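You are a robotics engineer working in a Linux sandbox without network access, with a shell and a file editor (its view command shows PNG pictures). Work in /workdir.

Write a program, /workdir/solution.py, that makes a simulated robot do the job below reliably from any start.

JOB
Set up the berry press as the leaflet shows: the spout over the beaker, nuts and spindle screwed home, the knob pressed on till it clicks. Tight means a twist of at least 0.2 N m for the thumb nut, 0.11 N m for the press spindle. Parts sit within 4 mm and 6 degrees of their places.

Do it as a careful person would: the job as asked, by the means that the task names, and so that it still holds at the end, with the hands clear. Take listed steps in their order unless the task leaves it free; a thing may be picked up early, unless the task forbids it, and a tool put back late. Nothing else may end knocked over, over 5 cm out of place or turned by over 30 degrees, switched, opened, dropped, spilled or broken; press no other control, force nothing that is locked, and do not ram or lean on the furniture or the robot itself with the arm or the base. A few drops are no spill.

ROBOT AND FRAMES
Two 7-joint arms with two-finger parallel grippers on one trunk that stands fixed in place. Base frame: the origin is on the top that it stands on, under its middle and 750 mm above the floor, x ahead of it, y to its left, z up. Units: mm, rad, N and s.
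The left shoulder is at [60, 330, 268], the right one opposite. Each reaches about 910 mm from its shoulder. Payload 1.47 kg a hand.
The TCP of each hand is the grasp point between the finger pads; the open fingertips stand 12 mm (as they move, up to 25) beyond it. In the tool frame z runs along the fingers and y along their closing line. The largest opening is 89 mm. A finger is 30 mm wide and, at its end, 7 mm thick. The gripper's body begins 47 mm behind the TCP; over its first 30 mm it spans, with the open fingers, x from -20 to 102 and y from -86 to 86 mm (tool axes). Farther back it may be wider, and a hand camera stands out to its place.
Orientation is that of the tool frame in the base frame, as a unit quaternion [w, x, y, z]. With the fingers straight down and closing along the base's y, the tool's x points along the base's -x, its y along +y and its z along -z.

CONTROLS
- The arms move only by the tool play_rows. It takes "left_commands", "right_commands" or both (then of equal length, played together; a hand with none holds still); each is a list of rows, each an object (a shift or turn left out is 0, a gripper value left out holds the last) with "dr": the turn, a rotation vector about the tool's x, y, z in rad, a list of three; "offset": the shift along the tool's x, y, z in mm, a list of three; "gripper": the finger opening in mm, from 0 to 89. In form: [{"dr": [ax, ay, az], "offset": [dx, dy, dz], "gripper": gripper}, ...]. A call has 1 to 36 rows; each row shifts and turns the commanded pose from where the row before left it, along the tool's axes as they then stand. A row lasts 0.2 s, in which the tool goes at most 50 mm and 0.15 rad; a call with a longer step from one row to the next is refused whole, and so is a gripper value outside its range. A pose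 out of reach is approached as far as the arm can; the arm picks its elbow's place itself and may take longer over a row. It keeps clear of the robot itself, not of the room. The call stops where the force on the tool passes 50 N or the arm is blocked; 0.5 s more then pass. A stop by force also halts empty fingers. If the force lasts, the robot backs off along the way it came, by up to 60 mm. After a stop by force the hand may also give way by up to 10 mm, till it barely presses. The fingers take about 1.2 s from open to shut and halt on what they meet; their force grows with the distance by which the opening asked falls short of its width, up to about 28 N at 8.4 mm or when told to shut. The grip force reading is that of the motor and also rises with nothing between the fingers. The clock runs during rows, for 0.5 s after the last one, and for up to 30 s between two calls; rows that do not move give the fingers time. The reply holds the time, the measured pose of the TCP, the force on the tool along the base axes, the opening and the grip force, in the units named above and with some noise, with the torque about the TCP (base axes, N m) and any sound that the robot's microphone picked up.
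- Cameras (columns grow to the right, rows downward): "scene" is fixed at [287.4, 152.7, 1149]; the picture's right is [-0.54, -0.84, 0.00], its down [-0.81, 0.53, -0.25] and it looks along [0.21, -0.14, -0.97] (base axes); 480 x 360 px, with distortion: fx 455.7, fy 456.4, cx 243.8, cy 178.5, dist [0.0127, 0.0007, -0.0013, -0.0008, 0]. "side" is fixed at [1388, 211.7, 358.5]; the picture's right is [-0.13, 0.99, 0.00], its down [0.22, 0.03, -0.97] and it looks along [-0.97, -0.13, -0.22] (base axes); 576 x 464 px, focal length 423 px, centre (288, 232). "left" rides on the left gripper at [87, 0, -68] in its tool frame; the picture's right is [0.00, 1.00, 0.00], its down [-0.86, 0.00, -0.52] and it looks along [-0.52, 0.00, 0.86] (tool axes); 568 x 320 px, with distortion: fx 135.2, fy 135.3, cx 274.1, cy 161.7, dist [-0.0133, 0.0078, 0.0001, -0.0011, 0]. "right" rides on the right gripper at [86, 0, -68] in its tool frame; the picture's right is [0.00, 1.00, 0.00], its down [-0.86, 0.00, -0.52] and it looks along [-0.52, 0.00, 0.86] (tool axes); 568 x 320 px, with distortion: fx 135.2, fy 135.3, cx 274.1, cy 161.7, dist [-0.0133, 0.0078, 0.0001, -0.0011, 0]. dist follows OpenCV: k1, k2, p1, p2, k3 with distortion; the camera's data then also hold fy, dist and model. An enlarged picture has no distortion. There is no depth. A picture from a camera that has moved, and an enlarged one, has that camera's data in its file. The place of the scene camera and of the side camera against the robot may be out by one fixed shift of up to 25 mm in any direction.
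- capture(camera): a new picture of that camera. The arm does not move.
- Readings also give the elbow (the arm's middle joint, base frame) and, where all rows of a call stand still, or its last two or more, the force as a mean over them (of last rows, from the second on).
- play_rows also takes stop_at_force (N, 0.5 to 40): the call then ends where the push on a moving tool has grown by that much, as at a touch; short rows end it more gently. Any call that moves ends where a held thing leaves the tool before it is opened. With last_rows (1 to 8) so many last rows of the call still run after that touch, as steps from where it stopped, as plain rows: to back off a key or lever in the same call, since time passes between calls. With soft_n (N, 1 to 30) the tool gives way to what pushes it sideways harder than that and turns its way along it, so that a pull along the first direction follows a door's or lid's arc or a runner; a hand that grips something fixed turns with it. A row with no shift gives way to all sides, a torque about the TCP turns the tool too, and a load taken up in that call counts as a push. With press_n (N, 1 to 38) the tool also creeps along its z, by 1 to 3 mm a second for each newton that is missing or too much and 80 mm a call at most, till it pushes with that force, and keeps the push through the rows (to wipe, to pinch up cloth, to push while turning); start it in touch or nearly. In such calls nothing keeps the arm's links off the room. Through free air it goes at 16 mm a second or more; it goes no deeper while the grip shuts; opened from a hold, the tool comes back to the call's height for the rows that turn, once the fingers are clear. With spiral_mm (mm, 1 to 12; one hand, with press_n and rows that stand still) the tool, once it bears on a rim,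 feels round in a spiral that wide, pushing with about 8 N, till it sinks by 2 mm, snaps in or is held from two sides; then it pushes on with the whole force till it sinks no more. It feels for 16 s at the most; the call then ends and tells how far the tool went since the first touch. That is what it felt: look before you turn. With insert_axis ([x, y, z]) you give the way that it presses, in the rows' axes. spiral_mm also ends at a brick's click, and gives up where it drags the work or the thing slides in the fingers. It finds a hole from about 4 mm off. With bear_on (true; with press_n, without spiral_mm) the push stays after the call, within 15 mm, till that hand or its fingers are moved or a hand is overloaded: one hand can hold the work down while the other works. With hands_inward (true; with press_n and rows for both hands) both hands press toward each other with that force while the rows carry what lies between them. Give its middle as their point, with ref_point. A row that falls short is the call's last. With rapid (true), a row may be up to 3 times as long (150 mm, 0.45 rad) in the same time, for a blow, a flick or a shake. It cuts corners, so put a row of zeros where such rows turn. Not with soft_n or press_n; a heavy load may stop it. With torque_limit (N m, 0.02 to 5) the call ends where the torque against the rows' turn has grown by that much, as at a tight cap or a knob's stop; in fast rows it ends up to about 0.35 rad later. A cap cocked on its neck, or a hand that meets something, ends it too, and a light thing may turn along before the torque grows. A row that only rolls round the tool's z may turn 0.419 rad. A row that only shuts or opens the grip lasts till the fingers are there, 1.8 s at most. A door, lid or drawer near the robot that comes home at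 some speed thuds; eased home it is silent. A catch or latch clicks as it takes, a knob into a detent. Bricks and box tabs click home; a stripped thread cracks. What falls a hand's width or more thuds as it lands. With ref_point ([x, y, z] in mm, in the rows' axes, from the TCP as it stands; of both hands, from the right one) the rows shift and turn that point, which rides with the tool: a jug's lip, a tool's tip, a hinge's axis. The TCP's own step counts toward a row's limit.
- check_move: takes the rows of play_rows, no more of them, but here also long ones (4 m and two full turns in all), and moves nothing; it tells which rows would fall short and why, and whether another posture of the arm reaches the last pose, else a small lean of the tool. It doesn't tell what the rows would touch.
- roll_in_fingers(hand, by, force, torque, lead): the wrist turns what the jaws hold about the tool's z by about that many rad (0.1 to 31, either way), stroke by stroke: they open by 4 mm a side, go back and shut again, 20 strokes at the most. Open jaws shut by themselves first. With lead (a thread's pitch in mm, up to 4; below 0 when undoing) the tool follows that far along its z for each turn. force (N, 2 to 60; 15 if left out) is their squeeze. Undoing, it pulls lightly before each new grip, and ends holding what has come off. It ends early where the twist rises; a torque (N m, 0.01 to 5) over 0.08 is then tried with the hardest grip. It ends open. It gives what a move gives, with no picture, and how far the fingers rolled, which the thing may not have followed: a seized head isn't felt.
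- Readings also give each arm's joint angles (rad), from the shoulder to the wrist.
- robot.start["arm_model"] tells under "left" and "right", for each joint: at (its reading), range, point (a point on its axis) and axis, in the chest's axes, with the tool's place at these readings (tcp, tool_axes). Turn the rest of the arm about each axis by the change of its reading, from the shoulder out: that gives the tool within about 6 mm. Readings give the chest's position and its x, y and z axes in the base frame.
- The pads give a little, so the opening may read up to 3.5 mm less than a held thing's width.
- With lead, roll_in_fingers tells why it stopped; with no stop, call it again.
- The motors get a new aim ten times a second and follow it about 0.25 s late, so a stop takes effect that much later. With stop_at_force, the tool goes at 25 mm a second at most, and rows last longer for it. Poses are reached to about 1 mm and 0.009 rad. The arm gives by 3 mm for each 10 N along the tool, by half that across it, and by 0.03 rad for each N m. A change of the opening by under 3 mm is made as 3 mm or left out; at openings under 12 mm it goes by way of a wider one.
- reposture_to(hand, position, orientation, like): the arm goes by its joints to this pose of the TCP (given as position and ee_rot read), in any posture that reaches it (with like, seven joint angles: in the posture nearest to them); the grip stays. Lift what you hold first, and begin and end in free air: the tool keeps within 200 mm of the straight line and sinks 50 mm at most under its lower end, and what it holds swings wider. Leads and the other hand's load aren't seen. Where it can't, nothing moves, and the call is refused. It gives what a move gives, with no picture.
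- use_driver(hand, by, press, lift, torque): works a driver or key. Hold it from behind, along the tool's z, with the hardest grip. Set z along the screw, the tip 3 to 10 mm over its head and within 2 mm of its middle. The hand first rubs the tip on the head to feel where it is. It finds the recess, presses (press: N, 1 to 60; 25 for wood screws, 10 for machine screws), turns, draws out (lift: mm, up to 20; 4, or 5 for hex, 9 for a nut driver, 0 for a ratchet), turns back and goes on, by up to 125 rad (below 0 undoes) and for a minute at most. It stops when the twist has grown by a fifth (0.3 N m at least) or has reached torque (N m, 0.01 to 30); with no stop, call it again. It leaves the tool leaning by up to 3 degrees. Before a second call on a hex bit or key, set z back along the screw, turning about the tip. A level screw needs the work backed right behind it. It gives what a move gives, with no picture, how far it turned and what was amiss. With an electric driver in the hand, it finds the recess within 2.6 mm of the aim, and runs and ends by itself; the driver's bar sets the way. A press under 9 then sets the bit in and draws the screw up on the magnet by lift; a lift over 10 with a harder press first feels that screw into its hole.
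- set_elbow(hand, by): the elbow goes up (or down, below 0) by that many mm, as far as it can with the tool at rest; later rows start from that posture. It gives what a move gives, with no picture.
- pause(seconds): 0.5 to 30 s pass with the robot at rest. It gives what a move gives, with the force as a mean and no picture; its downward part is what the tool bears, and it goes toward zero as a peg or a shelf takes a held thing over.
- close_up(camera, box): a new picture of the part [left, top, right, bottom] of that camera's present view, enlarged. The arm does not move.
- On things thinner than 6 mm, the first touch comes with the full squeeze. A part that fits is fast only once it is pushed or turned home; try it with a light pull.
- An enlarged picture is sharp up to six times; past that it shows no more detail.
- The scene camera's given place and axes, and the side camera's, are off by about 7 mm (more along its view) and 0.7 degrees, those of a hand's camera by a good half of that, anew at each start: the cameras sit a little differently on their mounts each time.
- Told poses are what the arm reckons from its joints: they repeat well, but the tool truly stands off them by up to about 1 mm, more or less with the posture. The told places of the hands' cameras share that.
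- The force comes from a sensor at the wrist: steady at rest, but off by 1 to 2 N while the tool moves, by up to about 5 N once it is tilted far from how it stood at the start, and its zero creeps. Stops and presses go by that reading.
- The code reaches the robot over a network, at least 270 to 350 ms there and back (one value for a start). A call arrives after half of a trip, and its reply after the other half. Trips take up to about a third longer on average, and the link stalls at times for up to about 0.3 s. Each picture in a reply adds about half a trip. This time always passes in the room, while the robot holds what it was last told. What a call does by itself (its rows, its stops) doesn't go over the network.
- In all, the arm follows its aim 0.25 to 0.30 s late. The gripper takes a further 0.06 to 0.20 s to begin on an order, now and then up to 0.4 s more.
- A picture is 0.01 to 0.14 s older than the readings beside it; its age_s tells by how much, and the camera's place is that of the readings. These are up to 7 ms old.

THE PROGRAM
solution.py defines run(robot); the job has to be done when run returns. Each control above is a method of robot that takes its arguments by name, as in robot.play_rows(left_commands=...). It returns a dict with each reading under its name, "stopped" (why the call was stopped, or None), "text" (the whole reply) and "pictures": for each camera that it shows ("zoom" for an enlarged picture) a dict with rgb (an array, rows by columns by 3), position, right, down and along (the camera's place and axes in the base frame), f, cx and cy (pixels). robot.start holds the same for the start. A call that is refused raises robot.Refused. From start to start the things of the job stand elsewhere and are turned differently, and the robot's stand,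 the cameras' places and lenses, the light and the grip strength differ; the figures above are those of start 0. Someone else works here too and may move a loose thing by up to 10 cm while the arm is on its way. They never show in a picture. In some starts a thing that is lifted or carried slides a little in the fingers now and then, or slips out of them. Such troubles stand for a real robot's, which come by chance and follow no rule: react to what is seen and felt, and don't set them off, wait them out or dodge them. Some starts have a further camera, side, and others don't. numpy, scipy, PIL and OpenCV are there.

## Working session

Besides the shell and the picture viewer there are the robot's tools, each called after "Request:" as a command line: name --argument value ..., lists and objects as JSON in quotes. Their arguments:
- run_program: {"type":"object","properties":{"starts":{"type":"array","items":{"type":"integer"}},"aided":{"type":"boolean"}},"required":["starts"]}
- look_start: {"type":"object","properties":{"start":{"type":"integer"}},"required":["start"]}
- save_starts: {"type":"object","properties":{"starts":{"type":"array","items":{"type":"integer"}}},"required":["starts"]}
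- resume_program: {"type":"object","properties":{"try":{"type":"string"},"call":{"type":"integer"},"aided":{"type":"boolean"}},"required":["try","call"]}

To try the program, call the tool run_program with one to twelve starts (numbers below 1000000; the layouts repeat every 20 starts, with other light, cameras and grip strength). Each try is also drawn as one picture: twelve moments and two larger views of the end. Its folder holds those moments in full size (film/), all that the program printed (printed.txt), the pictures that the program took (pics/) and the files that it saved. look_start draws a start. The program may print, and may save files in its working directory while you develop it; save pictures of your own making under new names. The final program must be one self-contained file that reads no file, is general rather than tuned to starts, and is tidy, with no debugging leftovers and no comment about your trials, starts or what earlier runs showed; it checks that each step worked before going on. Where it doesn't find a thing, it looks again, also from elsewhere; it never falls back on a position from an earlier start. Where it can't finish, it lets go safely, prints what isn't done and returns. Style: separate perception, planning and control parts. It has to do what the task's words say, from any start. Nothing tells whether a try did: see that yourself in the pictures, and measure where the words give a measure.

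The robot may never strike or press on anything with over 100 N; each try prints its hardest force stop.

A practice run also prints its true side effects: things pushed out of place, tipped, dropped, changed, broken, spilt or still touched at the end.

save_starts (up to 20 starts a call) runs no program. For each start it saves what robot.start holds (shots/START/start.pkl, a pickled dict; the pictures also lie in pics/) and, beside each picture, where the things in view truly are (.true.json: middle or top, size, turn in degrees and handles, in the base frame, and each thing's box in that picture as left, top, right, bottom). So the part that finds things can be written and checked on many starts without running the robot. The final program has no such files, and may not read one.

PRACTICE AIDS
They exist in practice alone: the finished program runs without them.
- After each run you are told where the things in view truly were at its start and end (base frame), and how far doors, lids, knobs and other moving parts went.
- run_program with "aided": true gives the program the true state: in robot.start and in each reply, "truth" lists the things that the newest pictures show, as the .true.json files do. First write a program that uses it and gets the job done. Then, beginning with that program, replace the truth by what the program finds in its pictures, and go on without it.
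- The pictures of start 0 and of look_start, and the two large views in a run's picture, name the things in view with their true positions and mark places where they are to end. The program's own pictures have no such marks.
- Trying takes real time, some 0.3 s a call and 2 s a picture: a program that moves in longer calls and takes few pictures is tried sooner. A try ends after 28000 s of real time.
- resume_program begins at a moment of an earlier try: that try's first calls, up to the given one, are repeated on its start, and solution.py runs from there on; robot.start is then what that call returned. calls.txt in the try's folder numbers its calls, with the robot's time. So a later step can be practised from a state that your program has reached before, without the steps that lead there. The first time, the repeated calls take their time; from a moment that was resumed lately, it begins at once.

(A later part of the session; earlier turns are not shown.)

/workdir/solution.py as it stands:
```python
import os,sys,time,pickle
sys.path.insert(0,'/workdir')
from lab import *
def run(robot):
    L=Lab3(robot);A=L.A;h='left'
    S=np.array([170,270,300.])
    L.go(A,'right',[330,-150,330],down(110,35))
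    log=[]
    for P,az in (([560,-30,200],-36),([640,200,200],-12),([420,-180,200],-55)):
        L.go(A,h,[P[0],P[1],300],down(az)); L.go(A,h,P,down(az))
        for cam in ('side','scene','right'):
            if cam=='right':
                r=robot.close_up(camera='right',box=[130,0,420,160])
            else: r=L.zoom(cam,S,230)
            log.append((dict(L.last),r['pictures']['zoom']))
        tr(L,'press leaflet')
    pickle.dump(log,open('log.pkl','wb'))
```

View /workdir/tmp/a.png

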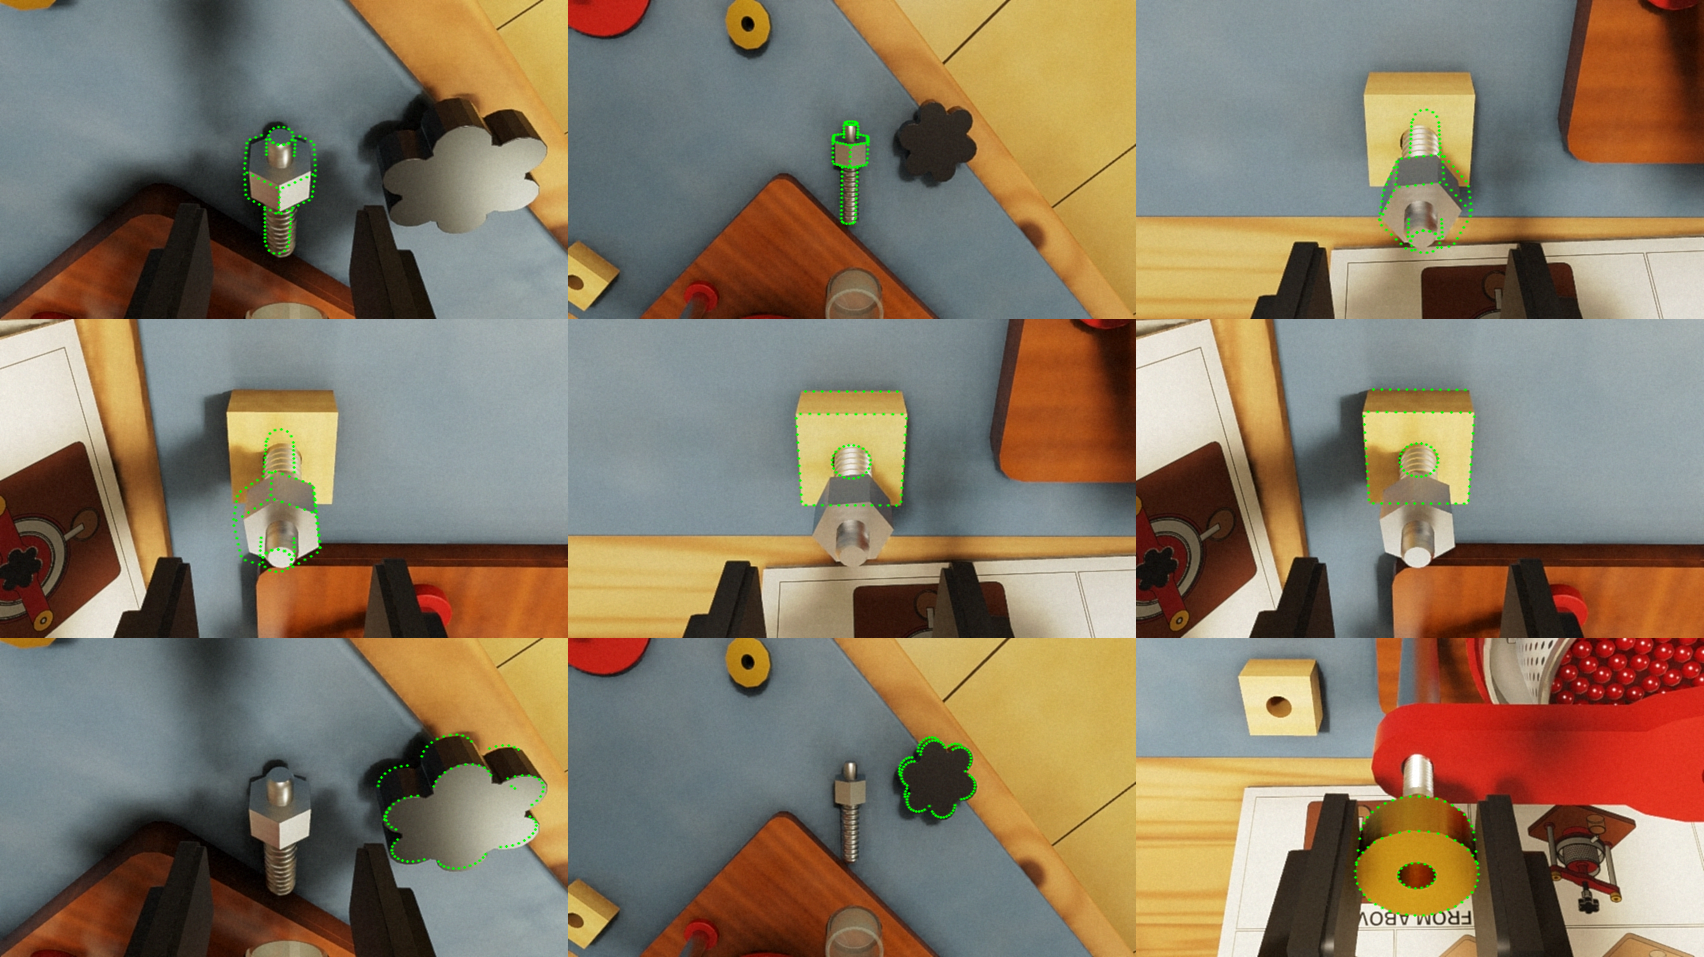

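```bash
cd /workdir && ls && wc -l src/*.py *.py && cat src/00_head.py src/10_geometry.py
```

```text
__pycache__
build.py
dv.py
lab.py
m1.py
m2.py
m3.py
m4.py
mont.py
pics
runs
shots
sol.py
solution.py
src
start0
t1.py
t2.py
t3.py
t4.py
t5.py
t6.py
tmp
vis.py
   11 src/00_head.py
  137 src/10_geometry.py
  163 src/15_shapes.py
  202 src/20_fit.py
    7 build.py
   11 dv.py
  150 lab.py
    9 m1.py
   36 m2.py
   33 m3.py
   41 m4.py
   17 mont.py
  519 sol.py
   17 solution.py
   24 t1.py
   15 t2.py
   27 t3.py
   22 t4.py
   15 t5.py
   16 t6.py
   82 vis.py
 1554 total
"""Sets up the berry press as its leaflet shows.

Order of work: beaker, juice pan, basket, pressing plate, cross beam, two thumb nuts,
spindle, star knob.  The file has five parts: geometry, perception, planning, control
and the job itself.  Units are mm, rad, N and s, in the robot's base frame.
"""
from dataclasses import dataclass, field

import cv2
import numpy as np
from scipy.spatial.transform import Rotation
# ======================================================================================
# Geometry
# ======================================================================================

X, Y, Z = np.eye(3)


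def vec(x, y, z):
    return np.array([x, y, z], float)


def unit(v):
    return v / np.linalg.norm(v)


def turn(rotation_vector):
    """The rotation matrix of a rotation vector."""
    return cv2.Rodrigues(np.asarray(rotation_vector, float))[0]


def turn_of(matrix):
    """The rotation vector of a rotation matrix."""
    return Rotation.from_matrix(matrix).as_rotvec()


def heading(angle):
    return vec(np.cos(angle), np.sin(angle), 0)


def bearing(v):
    return float(np.arctan2(v[1], v[0]))


def wrap(angle, period=2 * np.pi):
    return (angle + period / 2) % period - period / 2


def flat_distance(a, b):
    return float(np.hypot(a[0] - b[0], a[1] - b[1]))


class Pose:
    """A rigid placement: a position p and a rotation matrix R."""

    def __init__(self, p=(0, 0, 0), R=None):
        self.p = np.array(p, float)
        self.R = np.eye(3) if R is None else np.array(R, float)

    @staticmethod
    def upright(p, yaw=0.0):
        return Pose(p, turn(Z * yaw))

    def __matmul__(self, other):
        if isinstance(other, Pose):
            return Pose(self.R @ other.p + self.p, self.R @ other.R)
        return np.asarray(other, float) @ self.R.T + self.p

    def inverse(self):
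        return Pose(-self.R.T @ self.p, self.R.T)

    def shifted(self, by):
        return Pose(self.p + by, self.R)

    def at_height(self, z):
        return Pose(vec(self.p[0], self.p[1], z), self.R)

    def nudged(self, twist):
        """Shifted along and turned about its own axes."""
        return self @ Pose(twist[:3], turn(twist[3:]))

    def toward(self, other, share):
        spin = turn(turn_of(self.R.T @ other.R) * share)
        return Pose(self.p + share * (other.p - self.p), self.R @ spin)

    def gap(self, other):
        """The distance and the angle to another pose."""
        return np.linalg.norm(other.p - self.p), np.linalg.norm(turn_of(self.R.T @ other.R))

    @property
    def yaw(self):
        return bearing(self.R[:, 0])

    @property
    def tilt(self):
        return float(np.arccos(np.clip(self.R[2, 2], -1, 1)))


class Solid:
    """A box, or an upright cylinder in its own frame, for clearance and for hiding."""

    def __init__(self, pose, half, round_=False):
        self.pose, self.half, self.round = pose, np.array(half, float), round_

    @staticmethod
    def box(xs, ys, zs):
        bounds = np.sort(np.array([xs, ys, zs], float), axis=1)
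        return Solid(Pose(bounds.mean(1)), np.diff(bounds, axis=1)[:, 0] / 2)

    @staticmethod
    def cylinder(radius, zs, x=0.0, y=0.0):
        return Solid(Pose((x, y, np.mean(zs))), (radius, radius, (zs[1] - zs[0]) / 2), True)

    def at(self, pose):
        return Solid(pose @ self.pose, self.half, self.round)

    def distance(self, points):
        local = np.abs((points - self.pose.p) @ self.pose.R)
        if self.round:
            excess = np.c_[np.hypot(local[:, 0], local[:, 1]), local[:, 2]] - self.half[1:]
        else:
            excess = local - self.half
        return np.linalg.norm(np.maximum(excess, 0), axis=1) + np.minimum(excess.max(1), 0)

    def hides(self, eye, points):
        """Which of the points lie behind this solid as seen from the eye."""
        start = (eye - self.pose.p) @ self.pose.R
        ray = (points - eye) @ self.pose.R + 1e-9
        low, high = (-self.half - start) / ray, (self.half - start) / ray
        enter, leave = np.minimum(low, high).max(-1), np.maximum(low, high).min(-1)
        if self.round:
            square = (ray[..., :2] ** 2).sum(-1)
            middle = -(ray[..., :2] @ start[:2]) / square
            chord = np.sqrt(np.maximum(middle ** 2 - (start[:2] @ start[:2] - self.half[0] ** 2) / square, 0))
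            enter, leave = np.maximum(enter, middle - chord), np.minimum(leave, middle + chord)
        return (enter < leave) & (enter < 0.99) & (leave > 0)


def hidden_by(solids, eye, points):
    hidden = np.zeros(points.shape[:-1], bool)
    for solid in solids:
        hidden |= solid.hides(eye, points)
    return hidden


def clearance(spheres, solids):
    """The smallest gap between spheres (rows of x, y, z, radius) and solids."""
    return min(float((solid.distance(spheres[:, :3]) - spheres[:, 3]).min()) for solid in solids)
```

```bash
cd /workdir && cat src/15_shapes.py src/20_fit.py
```

```text
# ======================================================================================
# Geometry: outlines.  An outline is a function of the eye's place in a thing's own frame
# that gives the points and tangents of the edges seen from there.
# ======================================================================================

MAT_TOP, MAT_HALF_LENGTH, MAT_FRONT, MAT_BACK = 12.0, 420.0, -230.0, 120.0
BOARD_TOP, DISH_FLOOR, DISH_RIM = 28.3, 72.0, 76.0
POST_OFFSET, POST_RADIUS, POST_SHOULDER, STUD_TOP = 88.0, 7.5, 161.6, 189.0
RECESS = vec(0, -94.6, 24.0)
BLOCK, BLOCK_TOP = vec(170, 65, MAT_TOP), 34.0
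BEAM_THICKNESS = 14.0
THREAD_LENGTH, HEX_TOP, SPINDLE_LENGTH, HEX_CORNER = 50.0, 66.0, 77.0, 14.4


def curves(*pieces):
    return np.vstack([p[0] for p in pieces]), np.vstack([p[1] for p in pieces])


def only(piece, keep):
    return piece[0][keep], piece[1][keep]


def arc(centre, radius, count, middle=0.0, half=np.pi):
    angles = middle + half * ((np.arange(count) + 0.5) / count * 2 - 1)
    cos, sin = np.cos(angles), np.sin(angles)
    return centre + radius * np.c_[cos, sin, 0 * cos], np.c_[-sin, cos, 0 * cos]


def segment(a, b, count):
    shares = (np.arange(count)[:, None] + 0.5) / count
    return a + shares * (b - a), np.tile(unit(b - a), (count, 1))


def polygon(corners, count):
    return curves(*[segment(a, b, count) for a, b in zip(corners, np.roll(corners, -1, 0))])


def facing(eye, contour):
    """The part of a level, anticlockwise contour whose wall faces the eye."""
    points, tangents = contour
    return only(contour, ((eye - points) * np.cross(tangents, Z)).sum(1) > 0)


def prism(eye, contour, bottom, top):
    """The upper and lower edges of a level contour drawn out from bottom to top."""
    upper, lower = (contour[0] + Z * top, contour[1]), (contour[0] + Z * bottom, contour[1])
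    return curves(upper if eye[2] > top else facing(eye, upper), lower if eye[2] < bottom else facing(eye, lower))


def flanks(eye, a, b, radius, count):
    """The two silhouette lines of the cylinder from a to b."""
    axis = unit(b - a)
    out = eye - a - axis * ((eye - a) @ axis)
    lean = radius / max(np.linalg.norm(out), 1e-6)
    if lean >= 0.9:
        return np.zeros((0, 3)), np.zeros((0, 3))
    offsets = [radius * (lean * unit(out) + side * np.sqrt(1 - lean ** 2) * np.cross(axis, unit(out)))
               for side in (-1, 1)]
    return curves(*[segment(a + o, b + o, count) for o in offsets])


def drum(eye, radius, bottom, top, count):
    return curves(prism(eye, arc(0 * Z, radius, count), bottom, top),
                  flanks(eye, Z * bottom, Z * top, radius, max(int(count * (top - bottom) / radius / 9), 2)))


def outside(eye, piece, *solids):
    """A piece of an outline without what the solids hide."""
    return only(piece, ~hidden_by(solids, eye, piece[0]))


def placed(outline, pose):
    """The outline of a thing that stands at a pose in another frame."""
    def in_frame(eye):
        points, tangents = outline(pose.inverse() @ eye)
        return pose @ points, tangents @ pose.R.T
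    return in_frame


def stud_outline(eye):
    """A post's upper end; the origin is on the table under it."""
    shoulder = outside(eye, arc(Z * POST_SHOULDER, POST_RADIUS, 16), Solid.cylinder(4, (POST_SHOULDER, STUD_TOP)))
    return curves(shoulder, arc(Z * STUD_TOP, 3.0, 8),
                  flanks(eye, Z * 100, Z * 160, POST_RADIUS, 10), flanks(eye, Z * 168, Z * 186, 4.0, 6))


def studs_outline(eye):
    return curves(*[placed(stud_outline, Pose(X * x))(eye) for x in (-POST_OFFSET, POST_OFFSET)])


def dish_outline(eye):
    return curves(arc(Z * DISH_RIM, 67, 60), arc(Z * DISH_RIM, 63.1, 60))


def board_outline(eye):
    z = BOARD_TOP
    edges = curves(segment(vec(-100, -127, z), vec(100, -127, z), 24), segment(vec(-100, 77, z), vec(100, 77, z), 24),
                   segment(vec(-112, -115, z), vec(-112, 65, z), 20), segment(vec(112, -115, z), vec(112, 65, z), 20),
                   arc(vec(0, RECESS[1], z), 24.1, 36))
    return outside(eye, edges, Solid.cylinder(70, (DISH_RIM - 12, DISH_RIM)))


def stand_outline(eye):
    """The bare stand: origin on the table under its spindle axis, posts along x, recess at -y."""
    return curves(board_outline(eye), dish_outline(eye), studs_outline(eye))


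def block_outline(eye):
    height = BLOCK_TOP - MAT_TOP
    square = polygon(20.0 * np.array([[1, 1, 0], [-1, 1, 0], [-1, -1, 0], [1, -1, 0]]), 12)
    return curves(prism(eye, square, 0, height), arc(Z * height, 7.35, 24))


def beaker_outline(eye):
    return curves(drum(eye, 23, 0, 40, 48), arc(Z * 40, 20, 48))


def pan_outline(eye):
    """The spout points along -y."""
    spout = outside(eye, flanks(eye, vec(0, -64, 8), vec(0, -91, 8), 4.5, 16), Solid.cylinder(62, (0, 24)))
    return curves(drum(eye, 62, 0, 24, 72), arc(Z * 24, 59, 72), spout)


def basket_outline(eye):
    return curves(drum(eye, 45, 3, 60, 64), arc(Z * 60, 42, 64))


def plate_outline(eye):
    disc = outside(eye, drum(eye, 40.5, 0, 5, 72), Solid.cylinder(11.5, (5, 35.7)))
    return curves(disc, arc(Z * 35.7, 11, 20), flanks(eye, Z * 13, Z * 35, 11, 6))


def beam_outline(eye):
    """The beam lies along x."""
    angles = np.linspace(0.9, np.pi - 0.9, 12)
    boss = (np.c_[35.7 * np.cos(angles), 19.7 * np.sin(angles), 0 * angles],
            np.array([unit(vec(-35.7 * np.sin(a), 19.7 * np.cos(a), 0)) for a in angles]))
    half = curves(arc(X * POST_OFFSET, 12.7, 14, 0, np.pi / 2), segment(vec(86, 13, 0), vec(30, 13, 0), 14), boss,
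                  segment(vec(-30, 13, 0), vec(-86, 13, 0), 14))
    holes = [arc(vec(x, 0, BEAM_THICKNESS), r, 16) for x, r in ((-POST_OFFSET, 4.4), (0, 7.1), (POST_OFFSET, 4.4))]
    return curves(prism(eye, curves(half, (-half[0], -half[1])), 0, BEAM_THICKNESS), *holes)


def nut_outline(eye):
    return curves(drum(eye, 13.85, 5, 16, 42), arc(Z * 16, 4.2, 18))


def knob_outline(eye):
    """One of the six lobes points along x."""
    star = curves(*[arc(18 * heading(a), 8.5, 12, a, 1.45) for a in np.arange(6) * np.pi / 3])
    return outside(eye, prism(eye, star, 11.4, 26), Solid.cylinder(18, (11.4, 25.5)))


def spindle_outline(eye):
    """The origin is at the thread's tip, z runs to the pin, and a corner of the hexagon points along x."""
    corners = np.array([HEX_CORNER * heading(a) for a in np.arange(6) * np.pi / 3])
    lit = ((eye - corners) * (corners + np.roll(corners, -1, 0))).sum(1) > 0
    ridges = [segment(c + Z * THREAD_LENGTH, c + Z * HEX_TOP, 5) for c in corners[lit | np.roll(lit, 1)]]
    head = curves(prism(eye, polygon(corners, 6), THREAD_LENGTH, HEX_TOP), *ridges)
    ends = curves(flanks(eye, Z * 1, Z * THREAD_LENGTH, 5.7, 14), facing(eye, arc(Z * 0.5, 5.2, 12)),
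                  flanks(eye, Z * HEX_TOP, Z * (SPINDLE_LENGTH - 1), 5, 5), prism(eye, arc(0 * Z, 4.2, 14), 77, 77))
    return curves(outside(eye, head, Solid.cylinder(5, (HEX_TOP, SPINDLE_LENGTH)), Solid.cylinder(6, (0, THREAD_LENGTH))),
                  outside(eye, ends, Solid.cylinder(HEX_CORNER - 1, (THREAD_LENGTH, HEX_TOP))))
# ======================================================================================
# Perception: pictures, and the fitting of known outlines to their edges
# ======================================================================================


class View:
    """An enlarged (hence undistorted) picture with its camera.

    mount corrects the told camera pose.  hidden, if given, tells which points are covered
    by the fingers.
    """

    def __init__(self, picture, mount=None, hidden=None):
        u, _, vt = np.linalg.svd(np.array([picture[k] for k in ("right", "down", "along")], float).T)
        self.told = Pose(picture["position"], u @ vt)
        self.camera = self.told @ (mount or Pose())
        self.f = float(picture["f"])
        self.centre = np.array([picture["cx"], picture["cy"]], float)
        self.rgb = np.asarray(picture["rgb"])[..., :3].astype(np.float32)
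        self.size = np.array(self.rgb.shape[1::-1])
        self.hidden = hidden
        self.tone = cv2.GaussianBlur(16 * np.sqrt(self.rgb + 4), (0, 0), 0.8)
        self.grain = max(float(np.median(edge_tensor(self.tone)[2])) ** 0.5, 0.3)
        self._fields = {}

    def project(self, points):
        local = (points - self.camera.p) @ self.camera.R
        return local[..., :2] / np.maximum(local[..., 2:], 1.0) * self.f + self.centre

    def scale(self, point):
        """Pixels per millimetre at a point."""
        return self.f / max((point - self.camera.p) @ self.camera.R[:, 2], 1.0)

    def inside(self, pixels, border=3):
        return ((pixels > border) & (pixels < self.size - 1 - border)).all(-1)

    def shows(self, points):
        seen = self.inside(self.project(points))
        return seen if self.hidden is None else seen & ~self.hidden(points)

    def normals(self, points, tangents):
        along = self.project(points + 0.05 * tangents) - self.project(points)
        along /= np.linalg.norm(along, axis=-1, keepdims=True) + 1e-12
        return np.stack([along[..., 1], -along[..., 0]], -1)

    def field(self, blur):
        blur = round(blur * 2) / 2
        if blur not in self._fields:
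            self._fields[blur] = edge_field(cv2.GaussianBlur(self.tone, (0, 0), blur) if blur else self.tone)
        return self._fields[blur]

    def colours(self, points):
        return sample(self.rgb, self.project(points[self.shows(points)])[None])[0]


def sample(image, pixels):
    """Bilinear samples of an image at a two-dimensional array of pixels."""
    if pixels.size == 0:
        return np.zeros(pixels.shape[:2] + image.shape[2:], np.float32)
    pixels = np.clip(pixels, -10, 10000).astype(np.float32)
    return cv2.remap(image, pixels[..., 0], pixels[..., 1], cv2.INTER_LINEAR, borderMode=cv2.BORDER_REPLICATE)


def edge_tensor(image):
    gx = cv2.Sobel(image, cv2.CV_32F, 1, 0, scale=1 / 8)
    gy = cv2.Sobel(image, cv2.CV_32F, 0, 1, scale=1 / 8)
    return (gx * gx - gy * gy).sum(2), 2 * (gx * gy).sum(2), (gx * gx + gy * gy).sum(2)


def edge_field(image, valid=None):
    """Edges as doubled-angle vectors, whose length levels off at 1 on clear edges."""
    c, s, energy = edge_tensor(image)
    floor = 9 * float(np.median(energy if valid is None else energy[valid])) + 0.2
    return np.dstack([c, s]) / (energy + floor)[..., None]


def doubled(normals):
    return np.stack([normals[..., 0] ** 2 - normals[..., 1] ** 2, 2 * normals[..., 0] * normals[..., 1]], -1)


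def placed_outline(outline, pose, view):
    """The points and tangents of an outline that a view shows, in the part's own frame."""
    points, tangents = outline(pose.inverse() @ view.camera.p)
    seen = view.shows(pose @ points)
    return points[seen], tangents[seen]


def search(view, outline, pose, axes, spans, step, turns=((0, 0, 0),)):
    """The best match among a grid of shifts along the given axes and a list of turns."""
    ticks = [np.arange(-round(span / step), round(span / step) + 1) * step for span in spans]
    shifts = np.stack(np.meshgrid(*ticks), -1).reshape(-1, len(spans)) @ np.array(axes, float)
    edges = view.field(min(max(0.55 * step * view.scale(pose.p) - 0.5, 0), 5))
    best_score, best = -1.0, pose
    for spin in turns:
        turned = pose @ Pose(R=turn(spin))
        points, tangents = outline(turned.inverse() @ view.camera.p)
        points, tangents = turned @ points, tangents @ turned.R.T
        if view.hidden is not None:
            seen = ~view.hidden(points)
            points, tangents = points[seen], tangents[seen]
        if len(points) < 10:
            continue
        thin = max(len(points) // 150, 1)
        points, tangents = points[::thin], tangents[::thin]
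        pixels = view.project(points + shifts[:, None])
        agreement = (sample(edges, pixels) * doubled(view.normals(points, tangents))).sum(-1)
        scores = (agreement * view.inside(pixels)).mean(1)
        if scores.max() > best_score:
            best_score, best = float(scores.max()), turned.shifted(shifts[scores.argmax()])
    return best


@dataclass
class Matches:
    """Outline points, each with the edge pixel found for it along its normal."""
    view: View
    points: np.ndarray
    pixels: np.ndarray
    normals: np.ndarray
    weights: np.ndarray

    def misses(self, pose):
        return ((self.view.project(pose @ self.points) - self.pixels) * self.normals).sum(1)


def match(view, outline, pose, window):
    points, tangents = placed_outline(outline, pose, view)
    pixels = view.project(pose @ points)
    normals = view.normals(pose @ points, tangents @ pose.R.T)
    if len(points) == 0:
        return Matches(view, points, pixels, normals, np.zeros(0))
    offsets = np.arange(-window - 1, window + 1.1, 0.5)
    across = pixels[:, None] + offsets[:, None] * normals[:, None]
    along = np.stack([-normals[:, 1], normals[:, 0]], -1)[:, None]
    profile = sum(sample(view.tone, across + k * along) for k in (-3, -1.5, 0, 1.5, 3)) / 5
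    slope = np.linalg.norm(profile[:, 2:] - profile[:, :-2], axis=2)
    before, here, after = slope[:, :-2], slope[:, 1:-1], slope[:, 2:]
    offsets = offsets[2:-2]
    merit = ((here > before) & (here >= after)) * np.sqrt(here) * np.exp(-(offsets / window) ** 2)
    pick = np.arange(len(points)), merit.argmax(1)
    a, b, c = before[pick], here[pick], after[pick]
    found = merit.max(1) > 0
    offset = np.where(found, offsets[pick[1]] + 0.25 * (a - c) / np.minimum(a - 2 * b + c, -1e-6), 0)
    weights = found * b ** 2 / (b ** 2 + (2.5 * view.grain) ** 2)
    return Matches(view, points, pixels + offset[:, None] * normals, normals, weights)


def solve(matches, pose, prior, freedom, tolerance, mount=None, mount_freedom=np.zeros(6)):
    """Robust least squares for a part's pose and, if wanted, for the camera's mount.

    freedom holds the expected size of the three shifts and three turns from prior, in the
    part's own axes; 0 holds one fixed.
    """
    spread = np.r_[freedom, mount_freedom]
    for _ in range(6):
        rows, misses, weights = [], [], []
        for m in matches:
            if mount is not None:
                m.view.camera = m.view.told @ mount
            camera = m.view.camera
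            local = camera.inverse() @ (pose @ m.points)
            depth = np.maximum(local[:, 2:], 1.0)
            pull = m.view.f / depth * np.c_[m.normals, -(m.normals * local[:, :2] / depth).sum(1)]
            on_part = pull @ camera.R.T @ pose.R
            rows.append(np.c_[on_part, np.cross(m.points, on_part), -pull, -np.cross(local, pull)])
            misses.append(m.misses(pose))
            weights.append(m.weights)
        J, r = np.vstack(rows) * spread, np.concatenate(misses)
        w = np.concatenate(weights) / (1 + (r / tolerance) ** 2) ** 2
        offs = [prior.inverse() @ pose, mount or Pose()]
        strayed = np.concatenate([np.r_[o.p, turn_of(o.R)] for o in offs])
        strayed = np.divide(strayed, spread, out=np.zeros(12), where=spread > 0)
        step = -np.linalg.solve(J.T @ (J * w[:, None]) + np.eye(12), J.T @ (w * r) + strayed) * spread
        pose = pose.nudged(step[:6])
        if mount is not None:
            mount = mount.nudged(step[6:])
    for m in matches:
        if mount is not None:
            m.view.camera = m.view.told @ mount
    return pose, mount


def support(views, outline, pose):
    """The share of an outline's visible points that lie on an edge of their own direction."""
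    votes = []
    for view in views:
        points, tangents = placed_outline(outline, pose, view)
        if len(points):
            normals = view.normals(pose @ points, tangents @ pose.R.T)
            edges = sample(view.field(0.5), view.project(pose @ points)[None])[0]
            votes.append((edges * doubled(normals)).sum(1))
    votes = np.concatenate(votes) if votes else np.zeros(0)
    return float(votes.mean()) if len(votes) >= 25 else 0.0


def refine(views, outline, pose, freedom, windows=(6, 4, 3, 2, 2)):
    """Settles an outline on the nearest edges; gives the pose and its support."""
    prior = pose
    for window in windows:
        matches = [match(view, outline, pose, window) for view in views]
        pose, _ = solve(matches, pose, prior, freedom, window / 3)
    return pose, support(views, outline, pose)
```

```bash
cd /workdir && cat lab.py vis.py dv.py build.py
```

```text
"""Development helpers (not part of the final program)."""
import numpy as np, time
from scipy.spatial.transform import Rotation as Rot
np.set_printoptions(precision=2, suppress=True, linewidth=200)
def q2R(q): return Rot.from_quat([q[1],q[2],q[3],q[0]]).as_matrix()
def R2q(R):
    x,y,z,w=Rot.from_matrix(R).as_quat(); return [float(w),float(x),float(y),float(z)]
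def Rz(a): return Rot.from_rotvec([0,0,a]).as_matrix()
def Ry(a): return Rot.from_rotvec([0,a,0]).as_matrix()
def Rx(a): return Rot.from_rotvec([a,0,0]).as_matrix()
def down(cam_az, lean=0):
    """tool down, camera side (tool x) towards azimuth cam_az (deg)"""
    return Rz(np.radians(cam_az))@np.diag([1.,-1,-1])@Ry(np.radians(lean))
class Lab:
    def __init__(s,robot):
        s.r=robot; s.last=dict(robot.start)
    def upd(s,r):
        s.last.update(r); return r
    def pose(s,h): return np.array(s.last[h+'_position'],float), q2R(s.last[h+'_ee_rot'])
    def rows(s,h,p1,R1,step=45,ang=0.14,grip=None,frm=None):
        p0,R0=frm or s.pose(h); p1=np.array(p1,float)
        if R1 is None: R1=R0
        w=Rot.from_matrix(R0.T@R1).as_rotvec()
        n=max(1,int(np.ceil(max(np.linalg.norm(p1-p0)/step,np.linalg.norm(w)/ang))))
        out=[];R=R0
        for i in range(n):
            row={'dr':(w/n).tolist(),'offset':(R.T@(p1-p0)/n).tolist()}
            if grip is not None: row['gripper']=grip
            out.append(row); R=R@Rot.from_rotvec(w/n).as_matrix()
        return out
    def play(s,h,rows,**kw):
        for i in range(0,len(rows),36):
            t=time.time()
            r=s.upd(s.r.play_rows(**{h+'_commands':rows[i:i+36]},**kw))
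            s.dt=time.time()-t
            if r['stopped']: print('STOPPED',r['stopped']); break
        return r
    def move(s,h,p,R=None,step=45,ang=.14,grip=None,**kw):
        if R is None: R=s.pose(h)[1]
        r=s.play(h,s.rows(h,p,R,step,ang,grip),**kw)
        p1,R1=s.pose(h)
        print(h,'at',p1,'err',p1-np.array(p),'rot',Rot.from_matrix(R1@R.T).as_rotvec()*1000,'q',s.last[h+'_joint angles'],'F',s.last[h+'_ft_force'],'t',s.last['time_s'],'real %.1f'%s.dt)
        return r
    def grip(s,h,w):
        r=s.play(h,[{'gripper':w}]); print('grip',w,'->',s.last[h+'_gripper_width'],s.last[h+'_finger_force']); return r
    def cam(s,h):
        p,R=s.pose(h)
        if h in('left','right'):
            c=p+R@np.array([86.5,0,-68]); A=R@np.array([[0,1,0],[-.856,0,-.517],[-.517,0,.856]]).T
            return c,A,135.2,274.1,161.7,568,320
    def zoom(s,cam,P,rad):
        if cam in('left','right'): c,A,f,cx,cy,W,H=s.cam(cam)
        else:
            d=s.r.start['pictures'][cam] if cam in s.r.start.get('pictures',{}) else s.fixed[cam]
            c=d['position'];A=np.array([d['right'],d['down'],d['along']]).T;f,cx,cy=d['f'],d['cx'],d['cy'];H,W=d['rgb'].shape[:2]
        x=A.T@(np.array(P,float)-c); u=cx+f*x[0]/x[2]; v=cy+f*x[1]/x[2]; hh=f*rad/x[2]; hw=hh*W/H
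        box=[max(0,u-hw),max(0,v-hh),min(W,u+hw),min(H,v+hh)]
        return s.r.close_up(camera=cam,box=[int(round(b)) for b in box])
class Arm:
    def __init__(s,m,chest):
        s.at=np.array(m['at']);s.rng=np.array(m['range']);s.pt=np.array(m['point'])+chest;s.ax=np.array(m['axis']);s.ax/=np.linalg.norm(s.ax,axis=1)[:,None]
        s.tcp=np.array(m['tcp'])+chest;s.R=np.array(m['tool_axes']).T
    def fk(s,q):
        R=np.eye(3);t=np.zeros(3);P=[];A=[]
        for i in range(7):
            P.append(R@s.pt[i]+t);A.append(R@s.ax[i])
            Ri=Rot.from_rotvec(s.ax[i]*(q[i]-s.at[i])).as_matrix()
            t=R@(s.pt[i]-Ri@s.pt[i])+t;R=R@Ri
        return R@s.tcp+t,R@s.R,np.array(P),np.array(A)
    def ik(s,p,R,q0,n=100):
        q=np.array(q0,float)
        for it in range(n):
            pp,RR,P,A=s.fk(q)
            e=np.r_[(p-pp)/300,Rot.from_matrix(R@RR.T).as_rotvec(),-q[2]*.3]
            J=np.vstack([np.cross(A,pp-P).T/300,A.T,np.eye(7)[2]*.3])
            if np.abs(e).max()<1e-4: break
            d=J.T@np.linalg.solve(J@J.T+1e-4*np.eye(7),e); d*=min(1,.4/np.abs(d).max())
            q=np.clip(q+d,s.rng[:,0],s.rng[:,1])
        return q,np.linalg.norm(p-pp),np.linalg.norm(e[3:6])
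    def canon(s,p,R):
        p=np.array(p,float);sg=s.ax[0][2]
        az=np.arctan2(*(p-s.pt[0])[1::-1]); ca=np.arctan2(R[1,0],R[0,0])
        j7=(az-ca+np.pi)%(2*np.pi)-np.pi
        return s.ik(p,R,[sg*az,0,0,1.2,0,1.2,sg*j7])
def arms(start): return {h:Arm(start['arm_model'][h],np.array([0,0,268.])) for h in('left','right')}
def go(L,A,h,p,R):
    q,e,er=A[h].canon(p,R); print('ik',q,e,er)
    t=time.time()
    r=L.upd(L.r.reposture_to(hand=h,position=list(map(float,p)),orientation=R2q(R),like=q.tolist()))
    print('reposture',r['stopped'],r[h+'_position'],r[h+'_joint angles'],r['time_s'],time.time()-t)
Lab.go=go
Z=np.array([0,0,1.]);U=np.array([1,1,0])/2**.5;VV=np.array([-1,1,0])/2**.5
AX=np.array([396.3,70.7,0])
def tip(w): return 12+np.sqrt(55**2-(w/2-9)**2)-42
def truth(L,name,k=0): return [t for t in L.last['truth'] if t['name']==name][k]
def tr(L,*names):
    for t in L.last['truth']:
        if t['name'] in names: print('   TRUE',{k:v for k,v in t.items() if k not in('size','box')})
def show(r,h):
    print('  '+' | '.join(l for l in r['text'].split('\n') if not l.startswith(('chest','right' if h=='left' else 'left')) and 'elbow' not in l and 'angles' not in l))
def fine(L,h,p,R,n=3):
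    for i in range(n):
        p0,R0=L.pose(h)
        if np.linalg.norm(p0-p)<.35 and np.linalg.norm(Rot.from_matrix(R0@R.T).as_rotvec())<.004: break
        L.move(h,p,R)
def dirv(az): return np.array([np.cos(np.radians(az)),np.sin(np.radians(az)),0])
Lab.fine=fine
class Lab2(Lab):
    """tracks the commanded pose"""
    def __init__(s,robot):
        super().__init__(robot); s.cmd={h:s.pose(h) for h in('left','right')}
        import pickle; s.fixed=pickle.load(open('/workdir/shots/0/start.pkl','rb'))['pictures']
    def move(s,h,p,R=None,step=45,ang=.14,grip=None,**kw):
        if R is None: R=s.cmd[h][1]
        p=np.array(p,float)
        r=s.play(h,s.rows(h,p,R,step,ang,grip,frm=s.cmd[h]),**kw)
        p1,R1=s.pose(h); s.cmd[h]=(p1,R) if r['stopped'] else (p,R)
        print(h,'at',p1,'err',p1-p,'rot',Rot.from_matrix(R1@R.T).as_rotvec()*1000,'F',s.last[h+'_ft_force'],'w',s.last[h+'_gripper_width'],'t',s.last['time_s'])
        return r
    def go(s,A,h,p,R):
        go(s,A,h,p,R); s.cmd[h]=(np.array(p,float),R)
    def zoom(s,cam,P,rad):
        r=super().zoom(cam,P,rad)
        if cam in s.cmd:
            p,R=s.pose(cam); z=r['pictures']['zoom']; print('  cam in tool',R.T@(z['position']-p),(R.T@z['right'])*1000,(R.T@z['along'])*1000)
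        if 'truth' in r: s.last['truth']=r['truth']
        return r
    def sync(s,h): s.cmd[h]=(s.pose(h)[0],s.cmd[h][1])
def model0():
    import pickle; return arms(pickle.load(open('/workdir/shots/0/start.pkl','rb')))
class Lab3(Lab2):
    def __init__(s,robot):
        super().__init__(robot); s.A=model0(); s.h='left'
    def where(s,name,near=None):
        c=[np.array(t['centre']) for t in s.last['truth'] if t['name']==name]
        if near is not None: c.sort(key=lambda x:np.linalg.norm(x[:2]-np.array(near[:2])))
        return c[0]*[1,1,0]
    def pick(L,P,az,w0,w,name,lean=0):
        h=L.h;P=np.array(P,float);R=down(az,lean)
        L.go(L.A,h,[P[0],P[1],300] if not lean else P-R[:,2]*200,R); L.move(h,P-R[:,2]*60,R,grip=w0)
        L.move(h,P,R,step=15); L.grip(h,w)
        L.move(h,P+Z*6,R,step=2); L.zoom('side',P-Z*20,60); tr(L,name)
        L.move(h,P+Z*40,R,step=8); L.zoom(h,P+Z*25,60); tr(L,name); L.move(h,P+Z*220,R)
        return L.last[h+'_gripper_width']>2
    def place(L,P,az,w0,name,up=12,lean=0):
        h=L.h;P=np.array(P,float);R=down(az,lean)
        L.go(L.A,h,[P[0],P[1],300],R); L.move(h,P+Z*up,R)
        L.zoom(h,P+Z*-15,75); L.zoom('side',P-Z*20,75); tr(L,name)
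        show(L.move(h,P-Z*8,R,step=2,stop_at_force=7),h); L.zoom(h,P+Z*-15,75); tr(L,name)
        L.grip(h,w0); L.move(h,[P[0],P[1],300],R); L.zoom('side',P-Z*20,75); tr(L,name)
"""Offline measuring tools."""
import numpy as np, cv2, json, glob
from scipy.spatial.transform import Rotation as Rot
np.set_printoptions(precision=2, suppress=True, linewidth=200)
Z=np.array([0,0,1.])
def loadpic(run,n):
    d=sorted(glob.glob(f'runs/{run}*'))[0]
    f=glob.glob(f'{d}/pics/{n:03d}_*.png')[0]
    p=json.load(open(f[:-4]+'.json')); p['rgb']=cv2.imread(f)[...,::-1].copy(); return p
class V:
    def __init__(s,p,mount=np.zeros(6)):
        s.p=p; s.o0=np.array(p['position'],float); A=np.array([p['right'],p['down'],p['along']],float).T
        u,_,vt=np.linalg.svd(A); s.A0=u@vt; s.f=p['f'];s.c=np.array([p['cx'],p['cy']]); s.set(mount)
        s.img=cv2.GaussianBlur(np.sqrt(p['rgb'].astype(np.float32)+4)*16,(0,0),0.8)
    def set(s,m):
        s.o=s.o0+s.A0@m[:3]; s.A=s.A0@Rot.from_rotvec(np.array(m[3:6])/1000).as_matrix()
    def proj(s,P):
        x=(P-s.o)@s.A; return x[...,:2]/x[...,2:]*s.f+s.c
    def hit(s,px,z):
        d=s.A@np.r_[(np.array(px)-s.c)/s.f,1]; return s.o+d*(z-s.o[2])/d[2]
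def circ(c,r,n=60,a0=0,a1=2*np.pi):
    a=a0+(np.arange(n)+.5)/n*(a1-a0); e=np.c_[np.cos(a),np.sin(a),0*a]
    return np.array(c)+r*e, np.c_[-e[:,1],e[:,0],0*a]
def line(a,b,n=12):
    a=np.array(a,float);b=np.array(b,float); t=(np.arange(n)[:,None]+.5)/n
    return a+t*(b-a), np.tile((b-a)/np.linalg.norm(b-a),(n,1))
def sides(a,b,r,eye,n=12):
    a=np.array(a,float);b=np.array(b,float);ax=(b-a)/np.linalg.norm(b-a); w=eye-a; w-=ax*(w@ax); d=np.linalg.norm(w); w/=d; s=np.cross(ax,w)
    k=r/d; return cat([line(a+o,b+o,n) for o in (r*(k*w+sg*np.sqrt(1-k*k)*s) for sg in(-1,1))])
def arc(c,r,eye,near=True,n=30,half=1.2):
    a=np.arctan2(eye[1]-c[1],eye[0]-c[0])+(0 if near else np.pi); return circ(c,r,n,a-half,a+half)
def cat(L): return np.vstack([l[0] for l in L]),np.vstack([l[1] for l in L])
def edges(v,P,T,w):
    p=v.proj(P); t=v.proj(P+.05*T)-p; t/=np.linalg.norm(t,axis=1)[:,None]+1e-9; n=np.c_[t[:,1],-t[:,0]]
    s=np.arange(-w-.5,w+.6,.5); acc=0
    for k in(-1.5,0,1.5):
        q=(p[:,None]+s[None,:,None]*n[:,None]+k*t[:,None]).astype(np.float32)
        acc=acc+cv2.remap(v.img,q[...,0],q[...,1],cv2.INTER_LINEAR,borderMode=cv2.BORDER_REPLICATE)/3
    g=np.linalg.norm(acc[:,2:]-acc[:,:-2],axis=2); s=s[1:-1]
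    pk=np.zeros_like(g,bool); pk[:,1:-1]=(g[:,1:-1]>=g[:,2:])&(g[:,1:-1]>g[:,:-2])
    sc=pk*np.sqrt(g)*np.exp(-.5*(s/w*1.5)**2); i=np.clip(sc.argmax(1),1,len(s)-2); r=np.arange(len(p))
    a,b,c=g[r,i-1],g[r,i],g[r,i+1]; d=s[i]+.25*(a-c)/np.minimum(a-2*b+c,-1e-6)
    H,W=v.img.shape[:2]; ok=(sc.max(1)>0)&(b>2)&(p[:,0]>3)&(p[:,1]>3)&(p[:,0]<W-4)&(p[:,1]<H-4)
    d=np.where(ok,d,0)
    return p+d[:,None]*n,n,ok*b/(b+4)
def fit(views,model,par,free,ws=(10,6,4,3,2,2),verbose=True):
    """model(par,view,k)->(P,T); par dict; mount keys m0..m5"""
    par=dict(par)
    def prep(par):
        m=np.array([par.get(f'm{i}',0) for i in range(6)],float)
        for v in views: v.set(m)
    for w in ws:
        prep(par); E=[edges(v,*model(par,v,k),w) for k,v in enumerate(views)]
        wt=np.concatenate([e[2] for e in E])
        def res(par):
            prep(par); return np.concatenate([((v.proj(model(par,v,k)[0])-E[k][0])*E[k][1]).sum(1) for k,v in enumerate(views)])
        r0=res(par); J=np.array([(res({**par,k:par.get(k,0)+.01})-r0)/.01 for k in free]).T; d=np.zeros(len(free))
        for it in range(6):
            r=r0+J@d; W=wt/(1+(r/(w/4))**2)**2
            H=J.T@(J*W[:,None])+np.eye(len(free))*.05; d=-np.linalg.solve(H,J.T@(W*r0))
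        for k,x in zip(free,d): par[k]=par.get(k,0)+x
    prep(par)
    if verbose: print({k:round(float(par[k]),2) for k in free},'rms',np.sqrt((W*r*r).sum()/W.sum()),'inl',(np.abs(r[wt>0])<1).mean())
    return par
def draw(views,model,par,out='tmp/a.png',cols=3,sc=1):
    ims=[]
    for k,v in enumerate(views):
        im=cv2.resize(v.p['rgb'][...,::-1],None,fx=sc,fy=sc,interpolation=cv2.INTER_CUBIC)
        for p in v.proj(model(par,v,k)[0]):
            if np.abs(p).max()<5000: cv2.circle(im,tuple(np.round(((p+.5)*sc-.5)*16).astype(int)),12,(0,255,0),-1,cv2.LINE_AA,4)
        ims.append(im)
    tile(ims,out,cols)
def tile(ims,out='tmp/a.png',cols=3):
    h=max(i.shape[0] for i in ims);w=max(i.shape[1] for i in ims);cols=min(cols,len(ims))
    W=np.zeros((h*((len(ims)+cols-1)//cols),w*cols,3),np.uint8)
    for k,i in enumerate(ims): W[k//cols*h:k//cols*h+i.shape[0],k%cols*w:k%cols*w+i.shape[1]]=i
    cv2.imwrite(out,W)
def tri(obs):
    A=0;b=0
    for v,px in obs:
        d=v.A@np.r_[(np.array(px)-v.c)/v.f,1]; d/=np.linalg.norm(d); M=np.eye(3)-np.outer(d,d); A=A+M; b=b+M@v.o
    return np.linalg.solve(A,b)
"""drawing helpers on top of sol.py"""
from sol import *
from vis import loadpic,tile
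np.set_printoptions(precision=2, suppress=True, linewidth=200)
def overlay(view,items,sc=1):
    im=cv2.resize(view.rgb.astype(np.uint8)[...,::-1],None,fx=sc,fy=sc,interpolation=cv2.INTER_CUBIC)
    for outline,pose in items:
        for p in view.project(pose@placed_outline(outline,pose,view)[0]):
            cv2.circle(im,tuple(np.round(((p+.5)*sc-.5)*16).astype(int)),12,(0,255,0),-1,cv2.LINE_AA,4)
    return im
def ps(p): return f'{p.p} {np.degrees(turn_of(p.R))}'
import glob,sys
def build(extra=(),out='solution.py'):
    src='\n\n'.join(open(f).read().strip('\n')+'\n' for f in sorted(glob.glob('/workdir/src/*.py'))+list(extra))
    open('/workdir/'+out,'w').write(src)
if __name__=='__main__':
    build(out='sol.py')
    if len(sys.argv)>1: build([a for a in sys.argv[1:] if a!='final'])
```

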